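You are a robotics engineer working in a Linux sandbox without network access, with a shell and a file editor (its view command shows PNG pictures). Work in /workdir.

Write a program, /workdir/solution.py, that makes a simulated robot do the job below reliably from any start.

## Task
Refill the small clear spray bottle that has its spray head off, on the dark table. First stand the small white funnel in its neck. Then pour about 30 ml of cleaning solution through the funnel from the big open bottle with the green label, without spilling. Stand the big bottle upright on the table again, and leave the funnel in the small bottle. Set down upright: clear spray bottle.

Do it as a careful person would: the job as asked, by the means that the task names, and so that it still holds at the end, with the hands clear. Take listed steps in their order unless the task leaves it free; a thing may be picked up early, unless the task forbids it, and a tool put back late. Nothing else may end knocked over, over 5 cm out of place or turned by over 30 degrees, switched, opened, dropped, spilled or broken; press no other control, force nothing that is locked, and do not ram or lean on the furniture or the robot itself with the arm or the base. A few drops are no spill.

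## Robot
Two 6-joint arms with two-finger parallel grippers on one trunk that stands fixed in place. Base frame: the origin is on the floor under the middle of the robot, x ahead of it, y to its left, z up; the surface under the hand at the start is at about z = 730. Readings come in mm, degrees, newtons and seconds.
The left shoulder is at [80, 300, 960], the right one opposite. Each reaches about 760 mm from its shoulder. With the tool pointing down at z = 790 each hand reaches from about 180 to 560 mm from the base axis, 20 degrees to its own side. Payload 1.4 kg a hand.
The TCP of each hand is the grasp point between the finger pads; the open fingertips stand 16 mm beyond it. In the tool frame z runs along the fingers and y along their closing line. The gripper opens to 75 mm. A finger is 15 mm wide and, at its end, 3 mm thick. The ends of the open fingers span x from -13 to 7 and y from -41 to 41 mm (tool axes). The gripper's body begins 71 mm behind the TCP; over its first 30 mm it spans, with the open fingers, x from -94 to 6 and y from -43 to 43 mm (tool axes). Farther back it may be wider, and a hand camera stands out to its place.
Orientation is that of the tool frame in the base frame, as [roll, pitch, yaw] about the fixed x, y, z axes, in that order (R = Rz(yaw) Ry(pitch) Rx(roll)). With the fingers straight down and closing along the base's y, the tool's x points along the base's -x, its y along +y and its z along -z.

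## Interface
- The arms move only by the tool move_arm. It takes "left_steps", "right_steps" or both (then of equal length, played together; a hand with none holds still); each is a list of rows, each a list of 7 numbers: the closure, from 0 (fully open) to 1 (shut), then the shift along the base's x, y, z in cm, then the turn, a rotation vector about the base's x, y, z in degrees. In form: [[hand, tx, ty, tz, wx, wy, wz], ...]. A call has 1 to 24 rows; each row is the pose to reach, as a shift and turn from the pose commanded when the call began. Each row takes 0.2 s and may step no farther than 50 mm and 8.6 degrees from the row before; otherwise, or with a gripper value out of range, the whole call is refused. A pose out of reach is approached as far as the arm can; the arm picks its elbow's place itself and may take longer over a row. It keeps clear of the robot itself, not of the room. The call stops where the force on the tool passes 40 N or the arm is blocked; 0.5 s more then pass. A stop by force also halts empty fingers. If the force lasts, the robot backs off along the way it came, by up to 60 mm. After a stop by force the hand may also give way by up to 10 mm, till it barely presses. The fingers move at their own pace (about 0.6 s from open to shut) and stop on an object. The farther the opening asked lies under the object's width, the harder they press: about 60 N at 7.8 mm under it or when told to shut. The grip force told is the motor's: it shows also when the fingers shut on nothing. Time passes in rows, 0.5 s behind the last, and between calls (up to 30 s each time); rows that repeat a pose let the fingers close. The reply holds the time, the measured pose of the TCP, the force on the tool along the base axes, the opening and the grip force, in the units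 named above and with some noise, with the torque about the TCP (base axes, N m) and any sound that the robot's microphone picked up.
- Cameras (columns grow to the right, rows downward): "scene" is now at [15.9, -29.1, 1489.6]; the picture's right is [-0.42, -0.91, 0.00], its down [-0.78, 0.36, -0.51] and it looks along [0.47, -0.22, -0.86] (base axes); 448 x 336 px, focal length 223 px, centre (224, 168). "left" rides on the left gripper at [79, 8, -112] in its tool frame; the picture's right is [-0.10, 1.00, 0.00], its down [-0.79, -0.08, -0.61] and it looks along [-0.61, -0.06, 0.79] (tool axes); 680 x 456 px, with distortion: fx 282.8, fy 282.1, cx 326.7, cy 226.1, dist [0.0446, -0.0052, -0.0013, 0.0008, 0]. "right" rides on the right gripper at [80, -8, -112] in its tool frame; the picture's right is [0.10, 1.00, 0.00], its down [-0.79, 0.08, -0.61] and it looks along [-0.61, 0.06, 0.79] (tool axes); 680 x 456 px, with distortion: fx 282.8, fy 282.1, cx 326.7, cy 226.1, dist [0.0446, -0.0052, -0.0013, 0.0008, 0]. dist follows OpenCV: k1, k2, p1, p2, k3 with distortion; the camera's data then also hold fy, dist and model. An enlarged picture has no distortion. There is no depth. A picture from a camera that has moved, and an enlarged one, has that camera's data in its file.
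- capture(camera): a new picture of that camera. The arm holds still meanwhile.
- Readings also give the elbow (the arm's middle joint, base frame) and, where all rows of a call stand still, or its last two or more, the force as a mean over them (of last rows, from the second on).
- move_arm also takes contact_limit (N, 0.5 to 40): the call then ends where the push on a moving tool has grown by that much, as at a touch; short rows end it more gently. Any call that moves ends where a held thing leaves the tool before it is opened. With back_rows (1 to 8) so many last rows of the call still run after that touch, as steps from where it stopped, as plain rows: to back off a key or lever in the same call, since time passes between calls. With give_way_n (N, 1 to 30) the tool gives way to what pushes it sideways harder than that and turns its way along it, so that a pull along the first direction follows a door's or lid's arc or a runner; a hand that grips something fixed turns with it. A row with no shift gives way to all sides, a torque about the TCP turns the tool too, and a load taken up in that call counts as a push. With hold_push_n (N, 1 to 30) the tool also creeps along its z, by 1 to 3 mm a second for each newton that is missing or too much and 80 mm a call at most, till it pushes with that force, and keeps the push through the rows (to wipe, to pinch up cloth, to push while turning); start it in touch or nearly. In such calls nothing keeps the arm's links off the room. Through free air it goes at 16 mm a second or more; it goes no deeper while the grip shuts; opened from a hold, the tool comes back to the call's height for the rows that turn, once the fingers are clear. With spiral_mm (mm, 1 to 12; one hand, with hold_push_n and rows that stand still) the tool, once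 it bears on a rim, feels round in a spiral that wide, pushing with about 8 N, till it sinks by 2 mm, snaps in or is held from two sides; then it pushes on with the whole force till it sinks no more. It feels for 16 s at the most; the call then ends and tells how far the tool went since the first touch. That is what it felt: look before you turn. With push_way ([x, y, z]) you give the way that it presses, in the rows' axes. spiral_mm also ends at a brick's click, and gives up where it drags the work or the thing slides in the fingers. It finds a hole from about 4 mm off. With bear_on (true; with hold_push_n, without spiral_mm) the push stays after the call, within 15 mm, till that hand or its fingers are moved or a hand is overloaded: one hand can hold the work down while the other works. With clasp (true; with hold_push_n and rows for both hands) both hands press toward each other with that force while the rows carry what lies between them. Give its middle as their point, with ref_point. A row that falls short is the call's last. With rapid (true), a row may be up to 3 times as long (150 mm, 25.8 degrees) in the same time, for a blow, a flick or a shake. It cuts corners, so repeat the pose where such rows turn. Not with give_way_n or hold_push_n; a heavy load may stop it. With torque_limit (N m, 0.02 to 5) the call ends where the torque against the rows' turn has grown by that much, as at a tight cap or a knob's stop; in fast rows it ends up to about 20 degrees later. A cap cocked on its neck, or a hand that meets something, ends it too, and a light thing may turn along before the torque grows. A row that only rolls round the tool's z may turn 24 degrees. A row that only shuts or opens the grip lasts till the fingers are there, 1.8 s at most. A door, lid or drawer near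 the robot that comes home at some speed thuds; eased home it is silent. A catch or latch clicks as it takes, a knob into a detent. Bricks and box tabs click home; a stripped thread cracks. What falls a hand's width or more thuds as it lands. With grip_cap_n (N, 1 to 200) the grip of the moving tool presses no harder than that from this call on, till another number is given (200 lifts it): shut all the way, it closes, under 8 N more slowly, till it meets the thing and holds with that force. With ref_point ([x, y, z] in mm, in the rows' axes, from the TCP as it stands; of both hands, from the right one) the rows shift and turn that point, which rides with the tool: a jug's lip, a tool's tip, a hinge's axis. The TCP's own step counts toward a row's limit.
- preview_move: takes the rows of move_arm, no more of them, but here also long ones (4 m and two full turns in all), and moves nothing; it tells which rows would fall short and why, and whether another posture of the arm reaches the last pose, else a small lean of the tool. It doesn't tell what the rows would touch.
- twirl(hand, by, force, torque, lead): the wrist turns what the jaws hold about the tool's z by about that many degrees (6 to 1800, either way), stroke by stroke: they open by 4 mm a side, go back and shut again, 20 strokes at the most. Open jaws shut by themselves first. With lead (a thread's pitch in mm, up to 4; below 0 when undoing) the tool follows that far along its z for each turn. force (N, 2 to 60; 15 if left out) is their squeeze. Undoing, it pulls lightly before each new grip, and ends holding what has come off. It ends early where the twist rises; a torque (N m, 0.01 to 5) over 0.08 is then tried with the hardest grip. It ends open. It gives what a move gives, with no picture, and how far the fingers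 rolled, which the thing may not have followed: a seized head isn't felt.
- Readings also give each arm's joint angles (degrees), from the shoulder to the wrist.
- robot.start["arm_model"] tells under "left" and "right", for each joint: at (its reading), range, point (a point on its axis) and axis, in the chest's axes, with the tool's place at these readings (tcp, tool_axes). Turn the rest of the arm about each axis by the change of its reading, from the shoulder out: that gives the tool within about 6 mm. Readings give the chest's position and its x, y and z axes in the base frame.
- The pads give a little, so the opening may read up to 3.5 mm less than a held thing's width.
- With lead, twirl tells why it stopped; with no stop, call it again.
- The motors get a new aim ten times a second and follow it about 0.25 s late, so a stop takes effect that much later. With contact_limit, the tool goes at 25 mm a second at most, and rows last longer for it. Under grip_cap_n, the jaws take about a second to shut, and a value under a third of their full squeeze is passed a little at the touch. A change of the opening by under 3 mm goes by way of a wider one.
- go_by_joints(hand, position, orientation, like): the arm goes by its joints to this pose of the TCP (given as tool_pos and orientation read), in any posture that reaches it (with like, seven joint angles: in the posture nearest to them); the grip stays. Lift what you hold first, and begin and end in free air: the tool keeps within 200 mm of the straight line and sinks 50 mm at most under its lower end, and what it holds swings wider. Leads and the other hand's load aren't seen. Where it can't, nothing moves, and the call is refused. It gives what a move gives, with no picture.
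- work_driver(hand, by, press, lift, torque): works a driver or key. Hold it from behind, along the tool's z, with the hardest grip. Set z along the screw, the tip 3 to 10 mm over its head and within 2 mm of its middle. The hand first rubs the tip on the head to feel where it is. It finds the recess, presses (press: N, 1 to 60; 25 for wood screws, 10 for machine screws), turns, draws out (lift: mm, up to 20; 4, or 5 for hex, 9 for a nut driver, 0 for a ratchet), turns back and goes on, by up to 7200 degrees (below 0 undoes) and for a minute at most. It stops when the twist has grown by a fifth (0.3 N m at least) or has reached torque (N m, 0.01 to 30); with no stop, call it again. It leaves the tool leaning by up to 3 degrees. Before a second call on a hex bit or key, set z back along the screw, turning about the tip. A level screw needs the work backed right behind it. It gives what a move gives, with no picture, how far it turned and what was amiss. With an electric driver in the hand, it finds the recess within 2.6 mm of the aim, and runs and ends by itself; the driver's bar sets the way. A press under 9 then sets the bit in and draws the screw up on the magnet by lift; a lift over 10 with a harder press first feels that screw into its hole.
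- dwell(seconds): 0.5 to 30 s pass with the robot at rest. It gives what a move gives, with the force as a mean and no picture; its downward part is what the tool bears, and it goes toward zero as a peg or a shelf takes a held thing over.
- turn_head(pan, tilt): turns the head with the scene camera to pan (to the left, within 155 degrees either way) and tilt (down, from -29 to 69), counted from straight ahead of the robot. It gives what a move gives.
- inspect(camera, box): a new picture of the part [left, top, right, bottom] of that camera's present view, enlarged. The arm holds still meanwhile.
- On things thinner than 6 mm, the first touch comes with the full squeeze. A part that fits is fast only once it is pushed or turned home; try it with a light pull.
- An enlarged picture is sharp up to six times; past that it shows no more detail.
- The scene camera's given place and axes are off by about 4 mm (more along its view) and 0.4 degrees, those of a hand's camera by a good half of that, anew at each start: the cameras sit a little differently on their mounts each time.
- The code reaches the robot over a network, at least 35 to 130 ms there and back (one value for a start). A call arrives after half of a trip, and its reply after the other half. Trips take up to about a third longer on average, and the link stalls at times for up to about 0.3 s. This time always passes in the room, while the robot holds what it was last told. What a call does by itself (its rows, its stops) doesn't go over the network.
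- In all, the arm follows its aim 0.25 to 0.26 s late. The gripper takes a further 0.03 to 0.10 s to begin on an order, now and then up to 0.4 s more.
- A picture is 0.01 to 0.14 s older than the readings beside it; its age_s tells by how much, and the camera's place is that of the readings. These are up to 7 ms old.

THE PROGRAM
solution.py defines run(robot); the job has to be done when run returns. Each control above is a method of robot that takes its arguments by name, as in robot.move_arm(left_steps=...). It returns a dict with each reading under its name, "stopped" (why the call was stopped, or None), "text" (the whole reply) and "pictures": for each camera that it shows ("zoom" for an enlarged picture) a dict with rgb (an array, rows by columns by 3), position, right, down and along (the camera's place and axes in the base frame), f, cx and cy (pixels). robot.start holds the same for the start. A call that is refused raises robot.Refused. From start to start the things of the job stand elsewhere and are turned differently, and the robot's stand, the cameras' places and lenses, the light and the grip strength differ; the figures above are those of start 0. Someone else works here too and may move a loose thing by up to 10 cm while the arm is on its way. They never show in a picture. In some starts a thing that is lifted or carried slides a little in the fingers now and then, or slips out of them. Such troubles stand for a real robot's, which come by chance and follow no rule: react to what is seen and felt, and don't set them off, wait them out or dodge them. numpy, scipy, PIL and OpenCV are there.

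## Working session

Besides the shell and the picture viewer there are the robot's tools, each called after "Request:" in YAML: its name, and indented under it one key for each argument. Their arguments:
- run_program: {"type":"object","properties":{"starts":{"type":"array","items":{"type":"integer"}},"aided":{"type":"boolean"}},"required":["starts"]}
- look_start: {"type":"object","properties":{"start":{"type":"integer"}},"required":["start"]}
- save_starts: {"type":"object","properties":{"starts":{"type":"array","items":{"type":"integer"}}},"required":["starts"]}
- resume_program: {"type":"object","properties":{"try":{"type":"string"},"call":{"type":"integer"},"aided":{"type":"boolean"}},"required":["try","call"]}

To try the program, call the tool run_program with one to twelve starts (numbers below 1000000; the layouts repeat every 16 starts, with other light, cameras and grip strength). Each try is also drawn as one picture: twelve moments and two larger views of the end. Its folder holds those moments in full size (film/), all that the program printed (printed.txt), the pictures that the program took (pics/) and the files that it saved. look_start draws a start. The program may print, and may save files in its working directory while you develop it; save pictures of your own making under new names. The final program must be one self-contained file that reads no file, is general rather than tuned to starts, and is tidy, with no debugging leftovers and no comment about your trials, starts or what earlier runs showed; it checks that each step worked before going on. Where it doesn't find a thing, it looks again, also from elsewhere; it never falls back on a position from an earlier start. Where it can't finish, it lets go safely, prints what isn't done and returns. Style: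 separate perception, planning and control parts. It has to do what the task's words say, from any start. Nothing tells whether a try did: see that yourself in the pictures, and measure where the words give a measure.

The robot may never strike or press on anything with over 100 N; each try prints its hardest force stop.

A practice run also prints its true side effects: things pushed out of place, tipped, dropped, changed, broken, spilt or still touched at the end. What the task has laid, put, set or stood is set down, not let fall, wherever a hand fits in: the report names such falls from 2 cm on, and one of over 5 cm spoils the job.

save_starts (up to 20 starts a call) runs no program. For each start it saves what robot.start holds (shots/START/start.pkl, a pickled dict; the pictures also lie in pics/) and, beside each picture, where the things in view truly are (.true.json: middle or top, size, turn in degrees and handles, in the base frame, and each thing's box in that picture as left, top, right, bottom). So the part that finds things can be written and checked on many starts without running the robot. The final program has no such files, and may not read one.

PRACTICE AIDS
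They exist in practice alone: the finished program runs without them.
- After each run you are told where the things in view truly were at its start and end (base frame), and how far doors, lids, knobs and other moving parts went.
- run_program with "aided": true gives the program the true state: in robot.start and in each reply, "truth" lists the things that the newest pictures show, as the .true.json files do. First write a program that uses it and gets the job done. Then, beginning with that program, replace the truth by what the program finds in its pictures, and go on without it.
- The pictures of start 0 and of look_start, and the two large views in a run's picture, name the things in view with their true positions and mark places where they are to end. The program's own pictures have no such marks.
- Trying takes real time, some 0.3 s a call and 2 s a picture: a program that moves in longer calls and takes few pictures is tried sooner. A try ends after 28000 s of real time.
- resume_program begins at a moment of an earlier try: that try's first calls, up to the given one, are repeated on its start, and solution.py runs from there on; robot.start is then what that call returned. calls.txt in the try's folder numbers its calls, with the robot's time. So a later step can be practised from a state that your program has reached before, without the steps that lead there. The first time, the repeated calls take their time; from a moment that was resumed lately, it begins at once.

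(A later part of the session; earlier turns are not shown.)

View /workdir/dev/m.png

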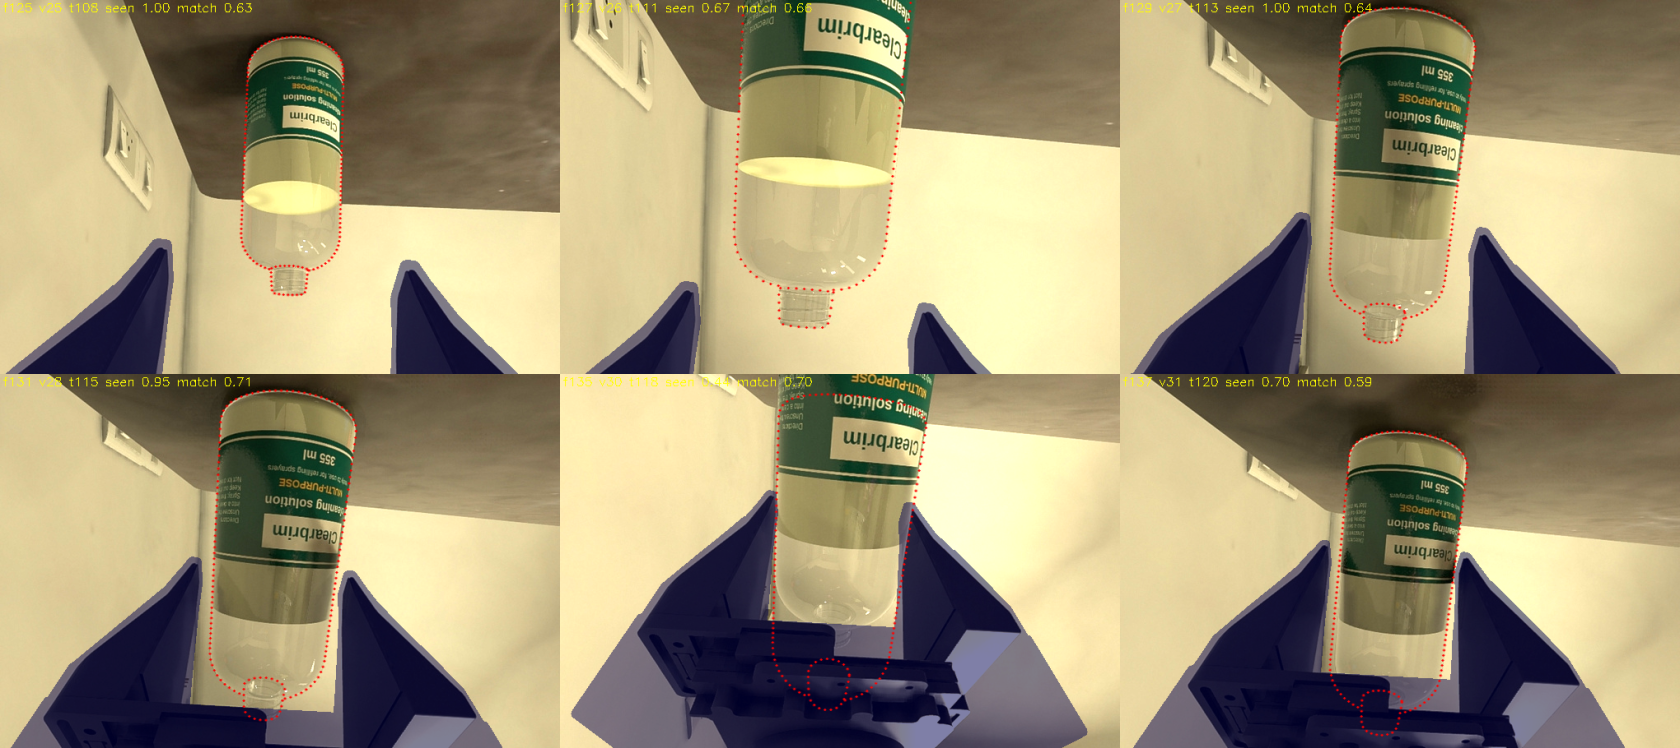

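```bash
cd /workdir && ls && wc -l src/*.py
```

```text
__pycache__
dev
pics
runs
shots
solution.py
src
start0
  107 src/a_head.py
  323 src/b_fit.py
  149 src/c_survey.py
  220 src/d_kin.py
  309 src/e_plan.py
  287 src/f_ctl.py
  384 src/g_job.py
 1779 total
```

```bash
cd /workdir && cat src/d_kin.py src/e_plan.py
```

```text
# ======================================================================================
# Planning
# ======================================================================================

JOINTS = [0, 1, 3, 4, 5, 6]
FULL_OPENING = 75.0
LITTER_HEIGHT = 28.0
ROOMY = 28.0  # clearance beyond which more is no better
BEAM = (np.array([-75.0, -415.0, 820.0]), np.array([157.0, 415.0, 892.0]))
MAST = np.array([[-35.0, 0.0, z, 45.0] for z in range(900, 1500, 60)])

# A finger from its tip to its root: z, lowest x and thickness in the tool frame.
FINGER = np.array([[16, -7, 3], [4, -14, 5], [-10, -28, 8], [-24, -44, 13], [-40, -66, 19], [-54, -97, 24], [-70, -97, 24]], float)
FINGER_EDGE = 6.0


def hand_balls(opening):
    """Balls (x, y, z, radius) that cover the hand in the tool frame, the fingers first."""
    balls = []
    for z, low, thickness in (FINGER[1:] + FINGER[:-1]) / 2:
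        radius = max(thickness / 2, 4) + 1.5
        for x in np.linspace(low + radius, FINGER_EDGE - radius, int((FINGER_EDGE - low) / radius / 1.8) + 1):
            balls += [(x, side * (opening + thickness) / 2, z, radius) for side in (-1, 1)]
    balls += [(x, y, -82, 16) for x in (-83, -58, -33, -8) for y in (-30, 0, 30)]
    balls += [(-44, 0, -112, 31), (-44, 0, -140, 31), (-44, 0, -165, 36), (86, 0, -120, 26)]
    balls += [(x, 0, -120, 12) for x in (0, 20, 40, 60)]
    return np.array(balls, float)


def finger_hulls(opening):
    """Convex pieces of the fingers and of the gripper's front, in the tool frame."""
    hulls = [np.array([[x, y, z] for x in (-97, 6) for y in (-62, 62) for z in (-66, -92)], float)]
    for side in (-1, 1):
        for pair in zip(FINGER, FINGER[1:]):
            hulls.append(np.array([[x, side * (opening / 2 + y), z]
                                   for z, low, thickness in pair for x in (low, FINGER_EDGE) for y in (0, thickness)]))
    return hulls


def thing_balls(shape, place):
    """Balls that cover a round thing."""
    balls = []
    for part, _ in shape.parts:
        low, high = part[0, 1], part[-1, 1]
        for height in np.linspace(low + 4, high - 4, int((high - low) / 18) + 2):
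            radius = np.interp(height, part[:, 1], part[:, 0])
            ring = shape.surface(place, [(radius - 5, height)], 8) if radius > 11 else [place.at(height)]
            balls += [(*point, 6 if radius > 11 else radius) for point in ring]
    return np.array(balls)


class Arm:
    """Kinematics of one arm; every method takes many postures at once."""

    def __init__(self, start, side):
        self.side, model = side, start["arm_model"][side]
        chest = Pose(np.array(start["chest position"], float), np.array(start["chest axes"], float).T)
        self.zero = np.array(model["at"], float)[JOINTS]
        self.limits = np.array(model["range"], float)[JOINTS]
        self.pivots = chest.out(model["point"])[JOINTS]
        self.axes = unit(np.array(model["axis"], float)[JOINTS] @ chest.R.T)
        self.tool = Pose(chest.out(model["tcp"]), Rotation.from_matrix(chest.R @ np.array(model["tool_axes"]).T).as_matrix())
        self.base = self.pivots[0]

    def chain(self, joints):
        """The tool's origins and axes, and each joint's pivot and axis."""
        joints = np.atleast_2d(joints)
        R, shift = np.tile(np.eye(3), (len(joints), 1, 1)), np.zeros((len(joints), 3))
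        pivots, axes = [], []
        for pivot, axis, angle in zip(self.pivots, self.axes, (joints - self.zero).T):
            pivots.append(R @ pivot + shift)
            axes.append(R @ axis)
            R = R @ turn(angle[:, None] * axis)
            shift = pivots[-1] - R @ pivot
        return R @ self.tool.p + shift, R @ self.tool.R, np.stack(pivots, 1), np.stack(axes, 1)

    def poses(self, joints):
        return [Pose(p, R) for p, R in zip(*self.chain(joints)[:2])]

    def solve(self, poses, seed=None):
        """Joint angles for poses, and whether each pose is reached."""
        want_p, want_R = np.array([pose.p for pose in poses]), np.array([pose.R for pose in poses])
        joints = np.tile([0.0, 20.0, 100.0, 20.0, 90.0, 0.0] if seed is None else seed, (len(poses), 1))
        if seed is None:
            way = want_p + want_R @ [-44, 0, -165] - self.base
            joints[:, 0] = np.degrees(np.arctan2(way[:, 1], way[:, 0])) * self.axes[0, 2]
        miss = np.full(len(poses), np.inf)
        for _ in range(30):
            busy = miss > 0.01
            if not busy.any():
                break
            p, R, pivots, axes = self.chain(joints[busy])
            error = np.c_[want_p[busy] - p, 200 * np.radians(turn_vector(want_R[busy] @ R.transpose(0, 2, 1)))]
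            miss[busy] = np.linalg.norm(error, axis=1)
            slopes = np.concatenate([np.cross(axes, p[:, None] - pivots), 200 * axes], 2)
            step = np.degrees(np.linalg.solve(slopes @ slopes.transpose(0, 2, 1) + 25 * np.eye(6), slopes @ error[..., None])[..., 0])
            step /= np.maximum(np.abs(step).max(1, keepdims=True) / 25, 1)
            joints[busy] = np.clip(joints[busy] + step, *self.limits.T)
        return joints, miss < 0.5

    def leeway(self, joints):
        """Degrees left to the nearest joint limit, stretched elbow or straight wrist."""
        limits = self.limits + [[0, 0], [0, 0], [22, 0], [0, 0], [15, -15], [0, 0]]
        return np.minimum(joints - limits[:, 0], limits[:, 1] - joints).min(-1)

    def balls(self, joints, tool_balls):
        """Centres and radii of balls that cover the hand, what it holds and the arm's links."""
        p, R, pivots, axes = self.chain(joints)
        wrist = p + R @ [-44, 0, -165]
        outward = unit(np.cross(axes[:, 3], pivots[:, 3] - wrist))
        outward *= np.sign(np.sum(outward * (pivots[:, 4] - wrist), 1))[:, None]
        links = [wrist + 35 * outward, wrist + 65 * outward]
        links += [pivots[:, 3] + part * (pivots[:, 2] - pivots[:, 3]) for part in np.linspace(0, 1, 6)]
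        links += [pivots[:, 2] + part * (pivots[:, 1] - pivots[:, 2]) for part in (0.2, 0.4, 0.6)]
        centres = np.concatenate([p[:, None] + tool_balls[:, :3] @ R.transpose(0, 2, 1), np.stack(links, 1)], 1)
        return centres, np.r_[tool_balls[:, 3], 38, 38, 40, 38, 38, 38, 42, 48, 42, 36, 36]

    def body(self, joints, tool_balls):
        """The balls (x, y, z, radius) of all the postures together, without the small ones."""
        centres, radii = self.balls(joints, tool_balls[(tool_balls[:, 3] > 10) | (tool_balls[:, 2] > 0)])
        return np.c_[centres.reshape(-1, 3), np.tile(radii, len(centres))]

    def gap_to_upper_arm(self, joints, points):
        pivots = self.chain(joints)[2]
        shoulder, bone = pivots[:, None, 1], pivots[:, None, 2] - pivots[:, None, 1]
        part = np.clip(np.sum((points - shoulder) * bone, -1) / np.sum(bone ** 2, -1), 0, 1)
        return np.minimum(np.linalg.norm(points - shoulder - part[..., None] * bone, axis=-1) - 40,
                          np.linalg.norm(points - self.base, axis=-1) - 65)


def room_border(table, robot_balls):
    """Where walls can't be: over the table, a little round it, and where the robot already is."""
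    ring = circle(0, UP, 1, 12)[:, :2]
    beam = [(x, y) for x in (BEAM[0][0], BEAM[1][0]) for y in (BEAM[0][1], BEAM[1][1])]
    robot = robot_balls[:, None, :2] + (robot_balls[:, None, 3:] + 40) * ring
    return closed_hull(np.vstack([(table[:, None] + 70 * ring).reshape(-1, 2), beam, robot.reshape(-1, 2)]))


def gap_to_cylinder(side, over):
    return np.hypot(np.maximum(side, 0), np.maximum(over, 0)) + np.minimum(np.maximum(side, over), 0)


def gap_to_things(things, points):
    gap = np.full(points.shape[:-1], 999.0)
    for shape, place in things:
        side = np.linalg.norm(points[..., :2] - place.at(shape.height / 2)[:2], axis=-1) - shape.radius * (1 if place.upright else 1.5)
        gap = np.minimum(gap, gap_to_cylinder(side, points[..., 2] - place.foot[2] - shape.height))
    return gap


def gap_to_balls(balls, points):
    squares = np.sum(points ** 2, -1)[..., None] - 2 * points @ balls[:, :3].T + np.sum(balls[:, :3] ** 2, 1)
    return (np.sqrt(np.maximum(squares, 0)) - balls[:, 3]).min(-1)


@dataclass
class Space:
    """One arm, the balls that ride on its tool, and all that it has to keep clear of.

    The held thing may meet the table and the thing named as target.
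    Shunned poses are those in which something has gone wrong.
    """
    arm: Arm
    scene: Scene
    room: np.ndarray
    other_arm: np.ndarray
    hand: np.ndarray
    held: np.ndarray = None
    target: Shape = None
    shunned: tuple = ()

    def gap_to_surroundings(self, scene, points):
        gap = np.linalg.norm(np.maximum(np.maximum(BEAM[0] - points, points - BEAM[1]), 0), axis=-1)
        gap = np.minimum(gap, np.minimum(depth_inside(self.room, points[..., :2]), gap_to_things(scene.things, points)))
        gap = np.minimum(gap, gap_to_balls(np.vstack([MAST, self.other_arm + [0, 0, 0, 10]]), points))
        low = points[..., 2] < TABLE_Z + 110
        if low.any() and len(scene.litter):
            side = cKDTree(scene.litter).query(points[low][:, :2])[0] - 8
            gap[low] = np.minimum(gap[low], gap_to_cylinder(side, points[low][:, 2] - TABLE_Z - LITTER_HEIGHT))
        return gap

    def gap(self, joints):
        """The least clearance in each posture."""
        held = np.zeros((0, 4)) if self.held is None else self.held
        centres, radii = self.arm.balls(joints, np.vstack([held, self.hand]))
        load, links = centres[:, :len(held)], centres[:, len(held):]
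        gaps = np.c_[self.gap_to_surroundings(self.scene.without(self.target), load),
                     np.minimum(self.gap_to_surroundings(self.scene, links), links[..., 2] - TABLE_Z)]
        riders = len(held) + len(self.hand)
        gaps[:, :riders] = np.minimum(gaps[:, :riders], self.arm.gap_to_upper_arm(joints, centres[:, :riders]))
        return (gaps - radii).min(1)

    def rate(self, courses):
        """For each course of poses its least clearance, or less where a joint is near its end; and the postures."""
        if not courses:
            return [], []
        joints, reached = self.arm.solve([pose for course in courses for pose in course])
        room = np.where(reached, 2.5 * self.arm.leeway(joints), -99).reshape(len(courses), -1).min(1)
        joints = joints.reshape(len(courses), -1, 6)
        for index in np.flatnonzero(room > 0):
            room[index] = min(room[index], self.gap(joints[index]).min())
            if any(pose.near(other, 60, 20) for other in self.shunned for pose in courses[index]):
                room[index] = min(room[index], np.clip(room[index], 15, ROOMY) - 8)
        return room, joints


def straight(arm, poses, seed=None, step=15.0):
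    """Joint angles along straight lines through poses, or None where the arm can't follow them."""
    dense = [poses[0]]
    for first, second in zip(poses, poses[1:]):
        length = max(np.linalg.norm(second.p - first.p), 3 * np.linalg.norm(turn_vector(second.R @ first.R.T)))
        dense += [first.toward(second, part) for part in np.linspace(0, 1, int(length / step) + 2)[1:]]
    joints, reached = arm.solve(dense, seed)
    return joints if reached.all() and np.abs(np.diff(joints, axis=0)).max() < 25 else None


def joint_line(first, second):
    return np.linspace(first, second, int(np.abs(second - first).max() / 2.5) + 2)


YAWS = np.arange(-180, 180, 15)
OTHER = {"left": "right", "right": "left"}


def park_posture(arm, pitch=60):
    """The hand high and drawn back, out of the head's view of the table."""
    pose = Pose(np.array([225.0, 295.0 if arm.side == "left" else -295.0, 1090.0]), tool_axes(0, 60))
    return arm.solve([pose.turned([0, pitch - 60, 0], pose.out([-44, 0, -165]))])[0][0]


def upright_frame(place, height=0.0):
    return Pose(place.at(height), turn(turn_between(UP, place.axis)))


def route(space, start, goal, level_axis=None):
    """A path of joint angles to a goal posture; a tool's axis given as level_axis stays well above level."""
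    arm = space.arm
    first, last = arm.poses([start, goal])
    hub = park_posture(arm)
    paths = [joint_line(start, goal), straight(arm, [first, last], start)]
    for rises in ((60, 60), (0, 70), (70, 0), (130, 130)):
        up = straight(arm, [first, first.shifted(rises[0] * UP)], start)
        down = straight(arm, [last, last.shifted(rises[1] * UP)], goal)
        if up is not None and down is not None:
            paths.append(np.vstack([up, joint_line(up[-1], down[-1]), down[::-1]]))
            paths.append(np.vstack([up, joint_line(up[-1], hub), joint_line(hub, down[-1]), down[::-1]]))
    paths.append(np.vstack([joint_line(start, hub), joint_line(hub, goal)]))
    ends = space.gap(np.array([start, goal]))
    best = (-np.inf, None)
    for path in paths:
        if path is None or np.abs(path[-1] - goal).max() > 1 or arm.leeway(path).min() < min(arm.leeway(path[[0, -1]]).min(), 5) - 1:
            continue
        p, R = arm.chain(path)[:2]
        if level_axis is not None and (R @ level_axis)[:, 2].min() < np.cos(np.radians(68)):
            continue
        run = np.r_[0, np.cumsum(np.linalg.norm(np.diff(p, axis=0), axis=1))]
        wanted = np.minimum(np.minimum(ends[0] + 0.15 * run, ends[1] + 0.15 * (run[-1] - run)), ROOMY + 10)
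        gaps = space.gap(path)
        score = np.min(gaps - wanted) - 0.01 * run[-1]
        if gaps.min() > min(ends.min() - 3, 10) and score > best[0]:
            best = (score, path)
    return best[1]


def way_out(space, pose):
    """A pose a little back or up from one among the things, where the hand has most room; or None."""
    ways = [UP] if space.held is not None else [-pose.R[:, 2], unit(UP - pose.R[:, 2]), UP]
    for distances in ((45, 65), (25, 35)):
        courses = [[pose.shifted(distance * way) for distance in distances] for way in ways]
        room = space.rate(courses)[0]
        if room.max() > -50:
            return courses[np.argmax(room)][-1]
    return None


def sight_gap(scene, eye, place, heights):
    """How clear the view of a thing is, in front of it and behind it, where the dark table should be."""
    targets = np.array([place.at(height) for height in heights])
    ends = eye + (targets - eye) * ((eye[2] - TABLE_Z) / np.maximum(eye[2] - targets[:, 2:], 10))
    front = gap_to_things(scene.things, np.linspace(eye, targets, 24)).min() - 20
    behind = min(gap_to_things(scene.things, np.linspace(targets, ends, 12)).min() - 20, depth_inside(scene.table, ends[:, :2]).min() - 20)
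    if len(scene.litter):
        behind = min(behind, 0.5 * (cKDTree(scene.litter).query(np.linspace(targets, ends, 12)[6:, :, :2])[0].min() - 28))
    return min(front, 0) + 0.25 * np.clip(behind, -30, 0)


@dataclass
class Grip:
    """How a hand takes a thing: its heading and pitch as if the thing stood, the height on the thing and the place on the pads."""
    yaw: float
    pitch: float
    height: float
    pad: tuple

    def pose(self, place, back=0.0, rise=0.0):
        """The tool's pose on the thing, or so far back along the fingers and above it."""
        frame = upright_frame(place, self.height)
        R = frame.R @ tool_axes(self.yaw, self.pitch)
        return Pose(frame.p - R @ self.pad - back * R[:, 2] + rise * UP, R)

    def held(self):
        return standing((0, 0)).into(self.pose(standing((0, 0))))


def held_axes(held):
    """The axes of a held thing in the tool's frame: ahead, along the fingers' closing line, and its own."""
    ahead = unit(np.cross([0, 1, 0], held.axis))
    return np.c_[ahead, np.cross(held.axis, ahead), held.axis]


def carrying_pose(held, place, yaw):
    """The pose of a tool that heads along yaw and has a held thing at a place."""
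    R = upright_frame(place).R @ turn(yaw * UP) @ held_axes(held).T
    return Pose(place.foot - R @ held.foot, R)


@dataclass
class Choice:
    """A rated way to do a step, with the postures in which it begins and ends."""
    score: float
    how: object
    posture: np.ndarray
    last_posture: np.ndarray


def ranked(options, room, joints, liking):
    """The options that leave room enough, the best first."""
    choices = [Choice(min(gap, ROOMY) + liking(option), option, postures[0], postures[-1])
               for option, gap, postures in zip(options, room, joints) if gap > 6]
    return sorted(choices, key=lambda choice: -choice.score)


def pair_score(first, second):
    return min(first.score, second.score) + 0.2 * (first.score + second.score)


def swing(arm, place, yaw):
    """By how much a heading differs from the way that the arm points to a place."""
    return abs((yaw - yaw_of(place.foot - arm.base) + 180) % 360 - 180)


# ---- The funnel ----

FUNNEL_APPROACH = ((80.0, 40.0), (30.0, 27.0), (10.0, 13.0), (0.0, 0.0))  # back along the fingers, and up
SEATING_PITCHES = (70, 62, 80, 55, 48, 40)  # with steeper ones the funnel would hide the neck from the hand's camera


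def funnel_grips(funnel, pitches):
    """Grips on two opposite points of the rim."""
    if funnel.upright:
        return [Grip(yaw, pitch, 57.0 if pitch < 90 else 61.0, (-4, 0, 0)) for pitch in pitches for yaw in YAWS]
    return [Grip(yaw_of(funnel.axis) + roll, pitch, 57.0, (-4, 0, 5))
            for pitch in pitches for roll in np.array([-20, -10, 0, 10, 20]) + (0 if pitch < 90 else 180)]


def plan_funnel_pick(space, eye, pitches):
    scene, funnel = space.scene.without(FUNNEL), space.scene.place_of(FUNNEL)
    grips = funnel_grips(funnel, pitches)
    courses = [[grip.pose(funnel, *step) for step in FUNNEL_APPROACH] for grip in grips]
    return ranked(grips, *replace(space, scene=scene).rate(courses), lambda grip: (
        sight_gap(scene, grip.pose(funnel).out(eye), funnel, (10, 57))
        - 0.25 * abs(grip.pitch - 68) - 0.04 * swing(space.arm, funnel, yaw_of(grip.pose(funnel).R[:, 1]) - 90)))


def plan_funnel_seating(space, eye, held):
    """Headings from which a held funnel goes into the neck while the hand's camera sees its spout."""
    if held_axes(held)[2, 0] < 0.05:
        return []
    scene, small = space.scene.without(FUNNEL, SMALL), space.scene.place_of(SMALL)
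    tips = [Place(small.at(height), small.axis) for height in (SMALL.height + 33, SEAT)]
    courses = [[carrying_pose(held, tip, yaw) for tip in tips] for yaw in YAWS]
    return ranked(YAWS, *replace(space, scene=scene).rate(courses), lambda yaw: (
        sight_gap(scene, carrying_pose(held, tips[0], yaw).out(eye), small, (10, 50, 94)) - 0.04 * swing(space.arm, small, yaw)))


def plan_seating(spaces, eyes):
    """(side, pick, seating) to bring the funnel straight to the spray bottle, or None."""
    plans = [(side, pick, seating) for side, space in spaces.items() for pitch in SEATING_PITCHES
             for pick in plan_funnel_pick(space, eyes[side], [pitch])[:1]
             for seating in plan_funnel_seating(space, eyes[side], pick.how.held())[:1]]
    return max(plans, key=lambda plan: pair_score(*plan[1:]), default=None)


def moved(place, shift, yaw):
    """A funnel's place after a turn about the upright line through its middle, and a shift."""
    axis = turn(yaw * UP) @ place.axis
    return Place(place.at(30) + shift - 30 * axis, axis)


def plan_funnel_shift(spaces, eyes):
    """(side, pick, move) to put a funnel that is hard to get at in a better place first, or None.

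    A move's way is a shift and a turn; its posture is that above the new place.
    """
    picks = [(side, pick) for side, space in spaces.items()
             for pick in plan_funnel_pick(space, eyes[side], range(20, 170, 10))[:2]]
    for side, pick in sorted(picks, key=lambda pair: -pair[1].score):
        scene, funnel = spaces[side].scene.without(FUNNEL), spaces[side].scene.place_of(FUNNEL)
        held, middle = pick.how.held(), funnel.at(30) * [1, 1, 0]
        spots = [np.array([x, y, 0.0]) for x in range(270, 500, 55) for y in range(-275, 300, 55)]
        spots = [spot for spot in spots if depth_inside(scene.table, spot[:2]) > 90 and is_free(scene, spot, 75)]
        spots = sorted(spots, key=lambda spot: np.linalg.norm(spot - middle) + np.linalg.norm(spot[:2] - scene.place_of(SMALL).foot[:2]) / 3)
        moves = [(spot - middle, yaw) for spot in spots[:24] for yaw in ([0] if funnel.upright else YAWS[::2])]
        turned = {move[1]: pick.how.pose(funnel).turned(move[1] * UP, middle) for move in moves}
        courses = [[turned[yaw].shifted(shift + rise * UP) for rise in (60, 5)] for shift, yaw in moves]
        space = replace(spaces[side], scene=scene, held=thing_balls(FUNNEL, held))
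        plans = []
        for move in ranked(moves, *space.rate(courses), lambda move: -0.03 * np.linalg.norm(move[0]) - 0.02 * abs(move[1]))[:60]:
            then = scene.including(FUNNEL, moved(funnel, *move.how))
            seating = plan_seating({name: replace(other, scene=then) for name, other in spaces.items()}, eyes)
            plans += [(move.score + pair_score(*seating[1:]), move)] if seating else []
            if len(plans) > 3:
                break
        if plans:
            return side, pick, max(plans, key=lambda plan: plan[0])[1]
    return None


def is_free(scene, spot, radius):
    """Whether the table is bare within a radius of a spot."""
    point = np.array([[spot[0], spot[1], TABLE_Z]])
    return gap_to_things(scene.things, point)[0] > radius and np.all(np.linalg.norm(scene.litter - spot[:2], axis=1) > radius - 15)


# ---- The big bottle ----

BIG_HOLDS = ((25, 78), (33, 74), (18, 88), (25, 100), (33, 100))  # the hand's pitch, and its height on the bottle
BIG_APPROACH = ((60.0, 55.0), (55.0, 0.0), (22.0, 0.0), (0.0, 0.0))
BIG_LIFT = ((0.0, 25.0), (15.0, 70.0), (55.0, 120.0))
LIP_RADIUS = 10.4


def big_scout(grip, place):
    """A pose above the bottle's height from which the hand's camera sees all of it."""
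    return Pose(place.at(175) - 150 * heading(grip.yaw), tool_axes(grip.yaw, 46))


def plan_big_pick(space):
    scene, big = space.scene.without(BIG), space.scene.place_of(BIG)
    grips = [Grip(yaw, pitch, height, (-3, 0, 0)) for pitch, height in BIG_HOLDS for yaw in np.arange(-180, 180, 5)]
    grips = [grip for grip in grips if swing(space.arm, big, grip.yaw) < 90]
    courses = [[big_scout(grip, big)] + [grip.pose(big, *step) for step in BIG_APPROACH + BIG_LIFT] for grip in grips]
    return ranked(grips, *replace(space, scene=scene).rate(courses), lambda grip: (
        -0.3 * abs(grip.pitch - 27) - 0.3 * max(grip.height - 80, 0) - 0.05 * swing(space.arm, big, grip.yaw)))


@dataclass
class Pour:
    """The way that the bottle tips, and by how much that differs from the heading of the hand on it."""
    yaw: float
    skew: float

    TILTS = (55, 65, 74, 80, 88)
    HEIGHTS = (80, 54, 38, 31, 26)  # of the lip over the funnel's rim
    SHORT = (20, 13, 9, 7, 6)  # of the lip before the funnel's middle

    def pose(self, held, rim, tilt, shift=(0, 0, 0)):
        """The tool's pose for a tilt; rim is the funnel's upright frame, shift is (onward, left, up)."""
        in_tool = held_axes(held) @ turn(self.skew * UP)
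        way = rim.R @ turn(self.yaw * UP)
        R = way @ turn([0, tilt, 0]) @ in_tool.T
        lip = np.array([-np.interp(tilt, self.TILTS, self.SHORT), 0, np.interp(tilt, self.TILTS, self.HEIGHTS)])
        return Pose(rim.p + way @ (lip + shift) - R @ (held.at(BIG.height) + LIP_RADIUS * in_tool[:, 0]), R)

    def peek(self, held, rim):
        """A pose near the pour from which the hand's camera sees past the bottle to the funnel."""
        return self.pose(held, rim, 64, (45, 1.3 * self.skew - 118 * np.sign(self.skew), 28))

    def entry(self, held, rim):
        """The poses from the peek on to a tilt at which nothing runs out yet."""
        return [self.pose(held, rim, 64, (0, 0, 25)), self.pose(held, rim, 70)]

    def course(self, held, rim):
        return [self.peek(held, rim)] + self.entry(held, rim) + [self.pose(held, rim, tilt) for tilt in (78, 87)]


def plan_pours(space, eye, held):
    ready = space.scene.place_of(READY)
    rim = upright_frame(ready, READY.height)
    pours = [Pour(yaw, skew) for skew in (-45, -30, -15, 15, 30, 45) for yaw in YAWS]
    return ranked(pours, *space.rate([pour.course(held, rim) for pour in pours]), lambda pour: (
        0.5 * sight_gap(space.scene.without(READY), pour.peek(held, rim).out(eye), ready, (10, 60)) - 0.1 * abs(abs(pour.skew) - 30)))


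def plan_lookout(space, eye, load):
    """Poses from which the free hand's camera sees the liquid rise; load holds the big bottle's balls."""
    scene, ready = space.scene, space.scene.place_of(READY)
    middle = ready.at(40)
    views = [(yaw, dip, distance, over) for yaw in YAWS for dip in (20, 28, 36) for distance in (270, 340, 420, 520) for over in (20, 32)]
    eyes = np.array([middle - distance * tool_axes(yaw, dip)[:, 2] for yaw, dip, distance, _ in views])
    lines = np.linspace(eyes[:, None], [ready.at(height) for height in (5, 40, 75)], 24)
    free = gap_to_balls(np.vstack([load, space.other_arm]), lines).min((0, 2)) - 22
    near = np.linalg.norm(eyes - space.arm.base, axis=1) < 720
    options = []
    for (yaw, dip, distance, over), point, gap in zip(*(np.array(column)[near & (free > 0)] for column in (views, eyes, free))):
        R = tool_axes(yaw, dip + over)
        liking = 0.5 * min(gap, 12) - 0.02 * distance - 0.4 * dip - 0.1 * over
        options.append((Pose(point - R @ eye, R), liking, point))
    space = replace(space, hand=space.hand + [0, 0, 0, 10])
    choices = ranked(options, *space.rate([[option[0]] for option in options]),
                     lambda option: option[1] + 15 + sight_gap(scene.without(READY), option[2], ready, (10, 50)))
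    return [choice for choice in choices if space.gap(choice.posture[None])[0] > 18]


def carrying(space, held):
    return replace(space, scene=space.scene.without(BIG), hand=hand_balls(2 * BIG.radius), held=thing_balls(BIG, held), target=READY)


def plan_filling(spaces, eyes):
    """(side, pick, pour, the other hand's lookout) with a clear way between them, or None."""
    plans = []
    for side, space in spaces.items():
        picks = {(pick.how.pitch, pick.how.height): pick for pick in plan_big_pick(space)[::-1]}
        for pick in picks.values():
            held = pick.how.held()
            plans += [(side, pick, pour) for pour in plan_pours(carrying(space, held), eyes[side], held)[:4]]
    for side, pick, pour in sorted(plans, key=lambda plan: -pair_score(*plan[1:]))[:10]:
        space, held, watcher = spaces[side], pick.how.held(), spaces[OTHER[side]]
        course = pour.how.course(held, upright_frame(space.scene.place_of(READY), READY.height))
        load = np.vstack([thing_balls(BIG, held.out_of(pose)) for pose in course[2:]])
        pouring = space.arm.body(space.arm.solve(course, pour.posture)[0], space.hand)
        for lookout in plan_lookout(replace(watcher, other_arm=np.vstack([pouring, load])), eyes[OTHER[side]], load)[:9:2]:
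            watched = replace(space, other_arm=watcher.arm.body(lookout.posture, watcher.hand))
            if route(watched, park_posture(space.arm), pick.posture) is not None and route(
                    replace(carrying(watched, held), target=None), pick.last_posture, pour.posture, held.axis) is not None:
                return side, pick, pour, lookout
    return None
```

```bash
cd /workdir && cat src/f_ctl.py
```

```text
# ======================================================================================
# Control
# ======================================================================================

class Trouble(Exception):
    """A step didn't work out."""
    attempts = 1  # how many of the job's attempts it uses up


class Impasse(Trouble):
    """No way on can be seen, and trying again is unlikely to find one."""
    attempts = 4


# How far each joint's command has to lead before friction lets the joint move,
# and how far the joint gives to a torque (degrees to the newton metre).
FRICTION_LEAD = np.array([0.19, 0.48, 0.38, 0.30, 0.24, 0.21])
COMPLIANCE = np.array([0.8, 0.8, 0.8, 7.3, 7.3, 7.3])
SWINGS = (-50, -30, -14, 14, 30, 50)  # by which a held thing may have turned between the pads


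class Camera:
    """Takes enlarged pictures of a place; frame() tells where the camera is."""

    def __init__(self, rig, name):
        picture = rig.robot.start["pictures"][name]
        self.rig, self.name, self.lens = rig, name, View(picture)
        self.bend = picture.get("dist", [0.0])[0]

    def frame(self):
        return self.lens.frame

    def pixels(self, points):
        local = self.frame().into(points)
        flat = local[:, :2] / np.maximum(local[:, 2:], 1.0)
        return self.lens.centre + self.lens.f * flat * (1 + self.bend * np.minimum(np.sum(flat ** 2, 1, keepdims=True), 3))

    def picture(self, box):
        box = [int(round(edge)) for edge in box]
        return self.placed(View(self.rig.robot.inspect(camera=self.name, box=box)["pictures"]["zoom"]))

    def zoom(self, points=None, margin=0.0):
        """A picture of some points and a margin round them, or of the whole view."""
        size = np.array(self.lens.size, float)
        middle, half = size / 2, size / 2
        if points is not None:
            pixels = self.pixels(points)
            low, high = np.clip(pixels.min(0), 0, size), np.clip(pixels.max(0), 0, size)
            margin *= self.lens.f / max(self.frame().into(points.mean(0))[2], 60)
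            half = size * np.clip(((high - low + 2 * margin) / size).max(), 1 / 6, 1) / 2
            middle = np.clip((low + high) / 2, half, size - half)
        return self.rig.masked(self.picture((*(middle - half), *(middle + half))), self.name)

    def panorama(self, points, overview):
        """One large picture of some points, joined from pictures enlarged four times."""
        size = np.array(self.lens.size)
        tile, pixels = size // 4, np.clip(self.pixels(points), 0, size)
        counts = np.clip(np.ceil(np.ptp(pixels, axis=0) / tile), 1, 4).astype(int)
        corner = np.clip((pixels.min(0) + pixels.max(0) - counts * tile) // 2, 0, size - counts * tile)
        corners = [[corner + tile * (column, row) for column in range(counts[0])] for row in range(counts[1])]
        tiles = [[self.picture((*low, *(low + tile))) for low in row] for row in corners]
        return self.rig.masked(joined(tiles, overview), self.name)

    def sight(self, shape, guess, reach):
        """Where a thing is that should be within reach of a guess."""
        for _ in range(2):
            sighting = locate(self.zoom(shape.surface(guess), 0.8 * reach + 3), shape, guess, reach)
            if sighting.good:
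                return sighting.place
            reach += 20
        raise Trouble(f"the {shape.name} isn't where it was")

    def placed(self, view):
        self.lens.frame = view.frame
        return view


class HandCamera(Camera):
    def __init__(self, rig, hand):
        super().__init__(rig, hand.side)
        self.hand, self.calibrated = hand, False
        self.mount = Pose(hand.pose.into(self.lens.frame.p), hand.pose.R.T @ self.lens.frame.R)

    def frame(self):
        return Pose(self.hand.pose.out(self.mount.p), self.hand.pose.R @ self.mount.R)

    def placed(self, view):
        view.frame = self.frame()
        return view

    def calibrate(self):
        """Corrects the camera's place on the hand by where it sees the fingertips."""
        tips = Fingertips(self.hand.pose, self.hand.opening)
        view = self.zoom(tips.points, 12)
        view.hidden[:] = 0
        sighting = fit(view, tips, search(view, tips, tips.place, 7), tips.place, 2.0, 0.001, loose=1.5)
        if sighting.match > 0.6:
            self.mount = self.mount.shifted((tips.place.foot - sighting.place.foot) @ self.hand.pose.R)
            self.calibrated = True


@dataclass
class Load:
    """A held thing: its place in the tool's frame and its weight in N.

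    It goes back to its origin by the poses of way_back, the last first, and by the posture above.
    """
    shape: Shape
    held: Place
    origin: Place
    above: np.ndarray
    way_back: tuple = ()
    weight: float = 0.0


class Hand:
    """One arm and its gripper. Commands lead each joint by its friction and by its sag under a load."""

    def __init__(self, rig, side):
        self.rig, self.side = rig, side
        self.arm = Arm(rig.robot.start, side)
        self.read(rig.robot.start)
        self.aim, self.command = self.pose, self.joints
        self.leads = np.array([-FRICTION_LEAD, FRICTION_LEAD])
        self.closure = 0.0
        self.load = None
        self.camera = HandCamera(rig, self)

    def read(self, reply):
        self.pose = Pose(np.array(reply[f"{self.side}_tool_pos"], float),
                         Rotation.from_euler("xyz", reply[f"{self.side}_orientation"], degrees=True).as_matrix())
        rounded = np.array(reply[f"{self.side}_joint angles"], float)[JOINTS]
        self.joints = self.arm.solve([self.pose], rounded)[0][0]
        self.opening = float(reply[f"{self.side}_opening"])
        self.grip_force = float(reply[f"{self.side}_grip_force"])
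        self.force = np.array(reply[f"{self.side}_wrist_force"], float)

    def send(self, poses, closures=None, **options):
        """Plays one row for each pose. Returns why the call stopped, or None."""
        closures = [self.closure] * len(poses) if closures is None else closures
        rows = [[float(value) for value in (closure, *(pose.p - self.aim.p) / 10, *turn_vector(pose.R @ self.aim.R.T))]
                for pose, closure in zip(poses, closures)]
        reply = self.rig.take(self.rig.robot.move_arm(**{f"{self.side}_steps": rows}, **options))
        self.closure = closures[-1]
        stop = reply["stopped"] or ("out of reach" if "out of reach" in reply["text"] else None)
        if stop:
            self.aim, self.command = self.pose, self.joints
        else:
            self.aim = poses[-1]
        return stop

    def sag(self, path):
        """How far the held thing's weight bends each joint in some postures."""
        if self.load is None:
            return np.zeros_like(path)
        p, R, pivots, axes = self.arm.chain(path)
        lever = (p + R @ self.load.held.at(0.35 * self.load.shape.height))[:, None] - pivots
        return COMPLIANCE * np.sum(np.cross(lever / 1000, -self.load.weight * UP) * axes, -1)

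    def play(self, path, learn=True):
        """One call through a few postures. With learn, the leads are corrected by how it ended."""
        start, anchor, way, commands = self.joints, self.joints, np.zeros(6), [self.command]
        for joints, sag in zip(path, self.sag(path)):
            moving = np.abs(joints - anchor) > 0.06
            way, anchor = np.where(moving, np.sign(joints - anchor), way), np.where(moving, joints, anchor)
            led = np.clip(anchor + np.where(way > 0, self.leads[1], self.leads[0]) - sag, *(self.arm.limits + [0.3, -0.3]).T)
            commands.append(np.where(way != 0, led, commands[-1]))
        stop = self.send(self.arm.poses(commands[1:]))
        lag = anchor - self.joints
        if stop or np.abs(lag).max() > 5:
            self.aim, self.command = (self.pose, self.joints) if stop else (self.aim, commands[-1])
            raise Trouble(f"the {self.side} arm was held up: {stop or 'it lags behind'}")
        self.command = commands[-1]
        if learn:
            concerned = np.array([way < 0, way > 0]) | (np.abs(anchor - start) > 3)
            self.leads += np.where(concerned & (np.abs(lag) > 0.08), np.clip(0.6 * lag, -1.0, 1.0), 0)

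    def follow(self, path, speed=150.0, learn=True):
        """Goes along a path of joint angles, easing in and out; speed is the hand's, in mm/s."""
        path = np.vstack([self.joints, path])
        p, R = self.arm.chain(path)[:2]
        steps = np.maximum(np.linalg.norm(np.diff(p, axis=0), axis=1),
                           6 * np.linalg.norm(turn_vector(R[1:] @ R[:-1].transpose(0, 2, 1)), axis=1))
        run = np.r_[0, np.cumsum(np.maximum(steps, 2.5 * np.abs(np.diff(path, axis=0)).max(1)) + 1e-6)]
        rows = run[-1] / (0.2 * min(speed, 170))
        calls = int(rows / 18) + 1
        count = min(int(np.ceil(1.2 * rows / calls)) + 1, 24)
        pace = np.minimum(np.minimum(np.arange(count) + 1, count - np.arange(count) - 0.5), 3.0)
        for call in range(calls):
            marks = (call + np.cumsum(pace) / pace.sum()) * run[-1] / calls
            self.play(np.array([np.interp(marks, run, column) for column in path.T]).T, learn)

    def go(self, pose, speed=60.0, within=None, learn=True):
        """Goes straight to a pose; with within, corrects till the tool is that near to it."""
        for _ in range(4):
            path = straight(self.arm, [self.pose, pose], self.joints)
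            if path is None:
                raise Trouble(f"the {self.side} arm can't reach {np.round(pose.p)}")
            self.follow(path[1:], speed, learn)
            if within is None or np.linalg.norm(self.pose.p - pose.p) < within:
                break

    def creep(self, shift):
        """Goes on by a few millimetres. A joint that keeps its way keeps its lead, so the hand doesn't jerk."""
        step = self.arm.solve([self.pose.shifted(shift)], self.joints)[0][0] - self.joints
        onward = step * (self.command - self.joints - self.leads.mean(0)) > 0
        turned_back = self.joints + step + 0.8 * np.where(step > 0, self.leads[1], self.leads[0])
        command = np.where(onward, self.command + step, np.where(np.abs(step) > 0.04, turned_back, self.command))
        commands, self.command = np.linspace(self.command, command, 4)[1:], command
        stop = self.send(self.arm.poses(commands))
        if stop:
            raise Trouble(f"the {self.side} arm was held up: {stop}")

    def set_opening(self, opening, rows=2, force=None):
        closures = np.linspace(self.closure, np.clip(1 - opening / FULL_OPENING, 0, 1), rows + 1)[1:]
        options = {} if force is None else {"grip_cap_n": force}
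        return self.send([self.aim] * rows, list(closures), **options)

    def load_place(self):
        return self.load.held.out_of(self.pose)

    def holds(self):
        return self.load is not None and self.opening > 2 * self.load.shape.radius - 8

    def check_load(self, view=None, strict=True):
        """Looks how the held thing lies in the fingers now. Returns its place. Unless strict, it need only be felt."""
        shape, guess = self.load.shape, self.load_place()
        view = view or self.camera.zoom(shape.surface(guess), 10)
        sightings = [fit(view, shape, guess, guess, 4, 6, loose) for loose in (2.5, 8.0)]
        if max(sighting.match for sighting in sightings) < 0.65:
            swung = [self.load.held.out_of(self.pose.turned(angle * self.pose.R[:, 1], self.pose.p)) for angle in SWINGS]
            sightings += [fit(view, shape, place, place, 6, 8, 8.0) for place in swung]
        sighting = max(sightings, key=lambda fitted: fitted.match * min(fitted.seen / sightings[0].seen if sightings[0].seen else 1, 1))
        if not self.holds() or (strict and not sighting.good):
            raise Trouble(f"the {shape.name} isn't in the fingers as it should be")
        if sighting.good:
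            self.load.held = sighting.place.into(self.pose)
        return self.load_place()

    def drift(self, pose, vertical):
        """How far things will seem to shift on the way to a pose, as the hand leans by as much as the vertical seems to."""
        way = pose.p - self.pose.p
        return turn(turn_between(vertical, UP)) @ way - way

    def pose_for(self, place):
        """The tool's pose that brings the held thing to a place."""
        now = self.load_place()
        return self.pose.turned(turn_between(now.axis, place.axis), now.foot).shifted(place.foot - now.foot)


class Rig:
    """The robot: two hands and the head's camera."""

    def __init__(self, robot):
        self.robot, self.time = robot, 0.0
        self.hands = {side: Hand(self, side) for side in ("left", "right")}
        self.head = Camera(self, "scene")

    def take(self, reply):
        for hand in self.hands.values():
            hand.read(reply)
        self.time = float(reply["t"])
        return reply

    def wait(self, seconds):
        self.take(self.robot.dwell(seconds=seconds))

    def other(self, hand):
        return self.hands[OTHER[hand.side]]

    def turn_head(self, pan, tilt):
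        self.take(self.robot.turn_head(pan=float(pan), tilt=float(tilt)))
        return self.head.zoom()

    def masked(self, view, camera):
        """Marks what the robot itself hides in a view."""
        view.hide(np.array([[x, y, z] for x, y, z in np.stack(np.meshgrid(*np.transpose(BEAM)), -1).reshape(-1, 3)]))
        for hand in self.hands.values():
            margin = 1.5 if camera == hand.side else 6.0
            for hull in finger_hulls(hand.opening):
                view.hide(hand.pose.out(hull), margin)
            if camera != hand.side:
                centres, radii = hand.arm.balls(hand.joints, hand_balls(hand.opening))
                view.hide_balls(centres[0][radii > 11.9], radii[radii > 11.9] + margin)
        return view
```

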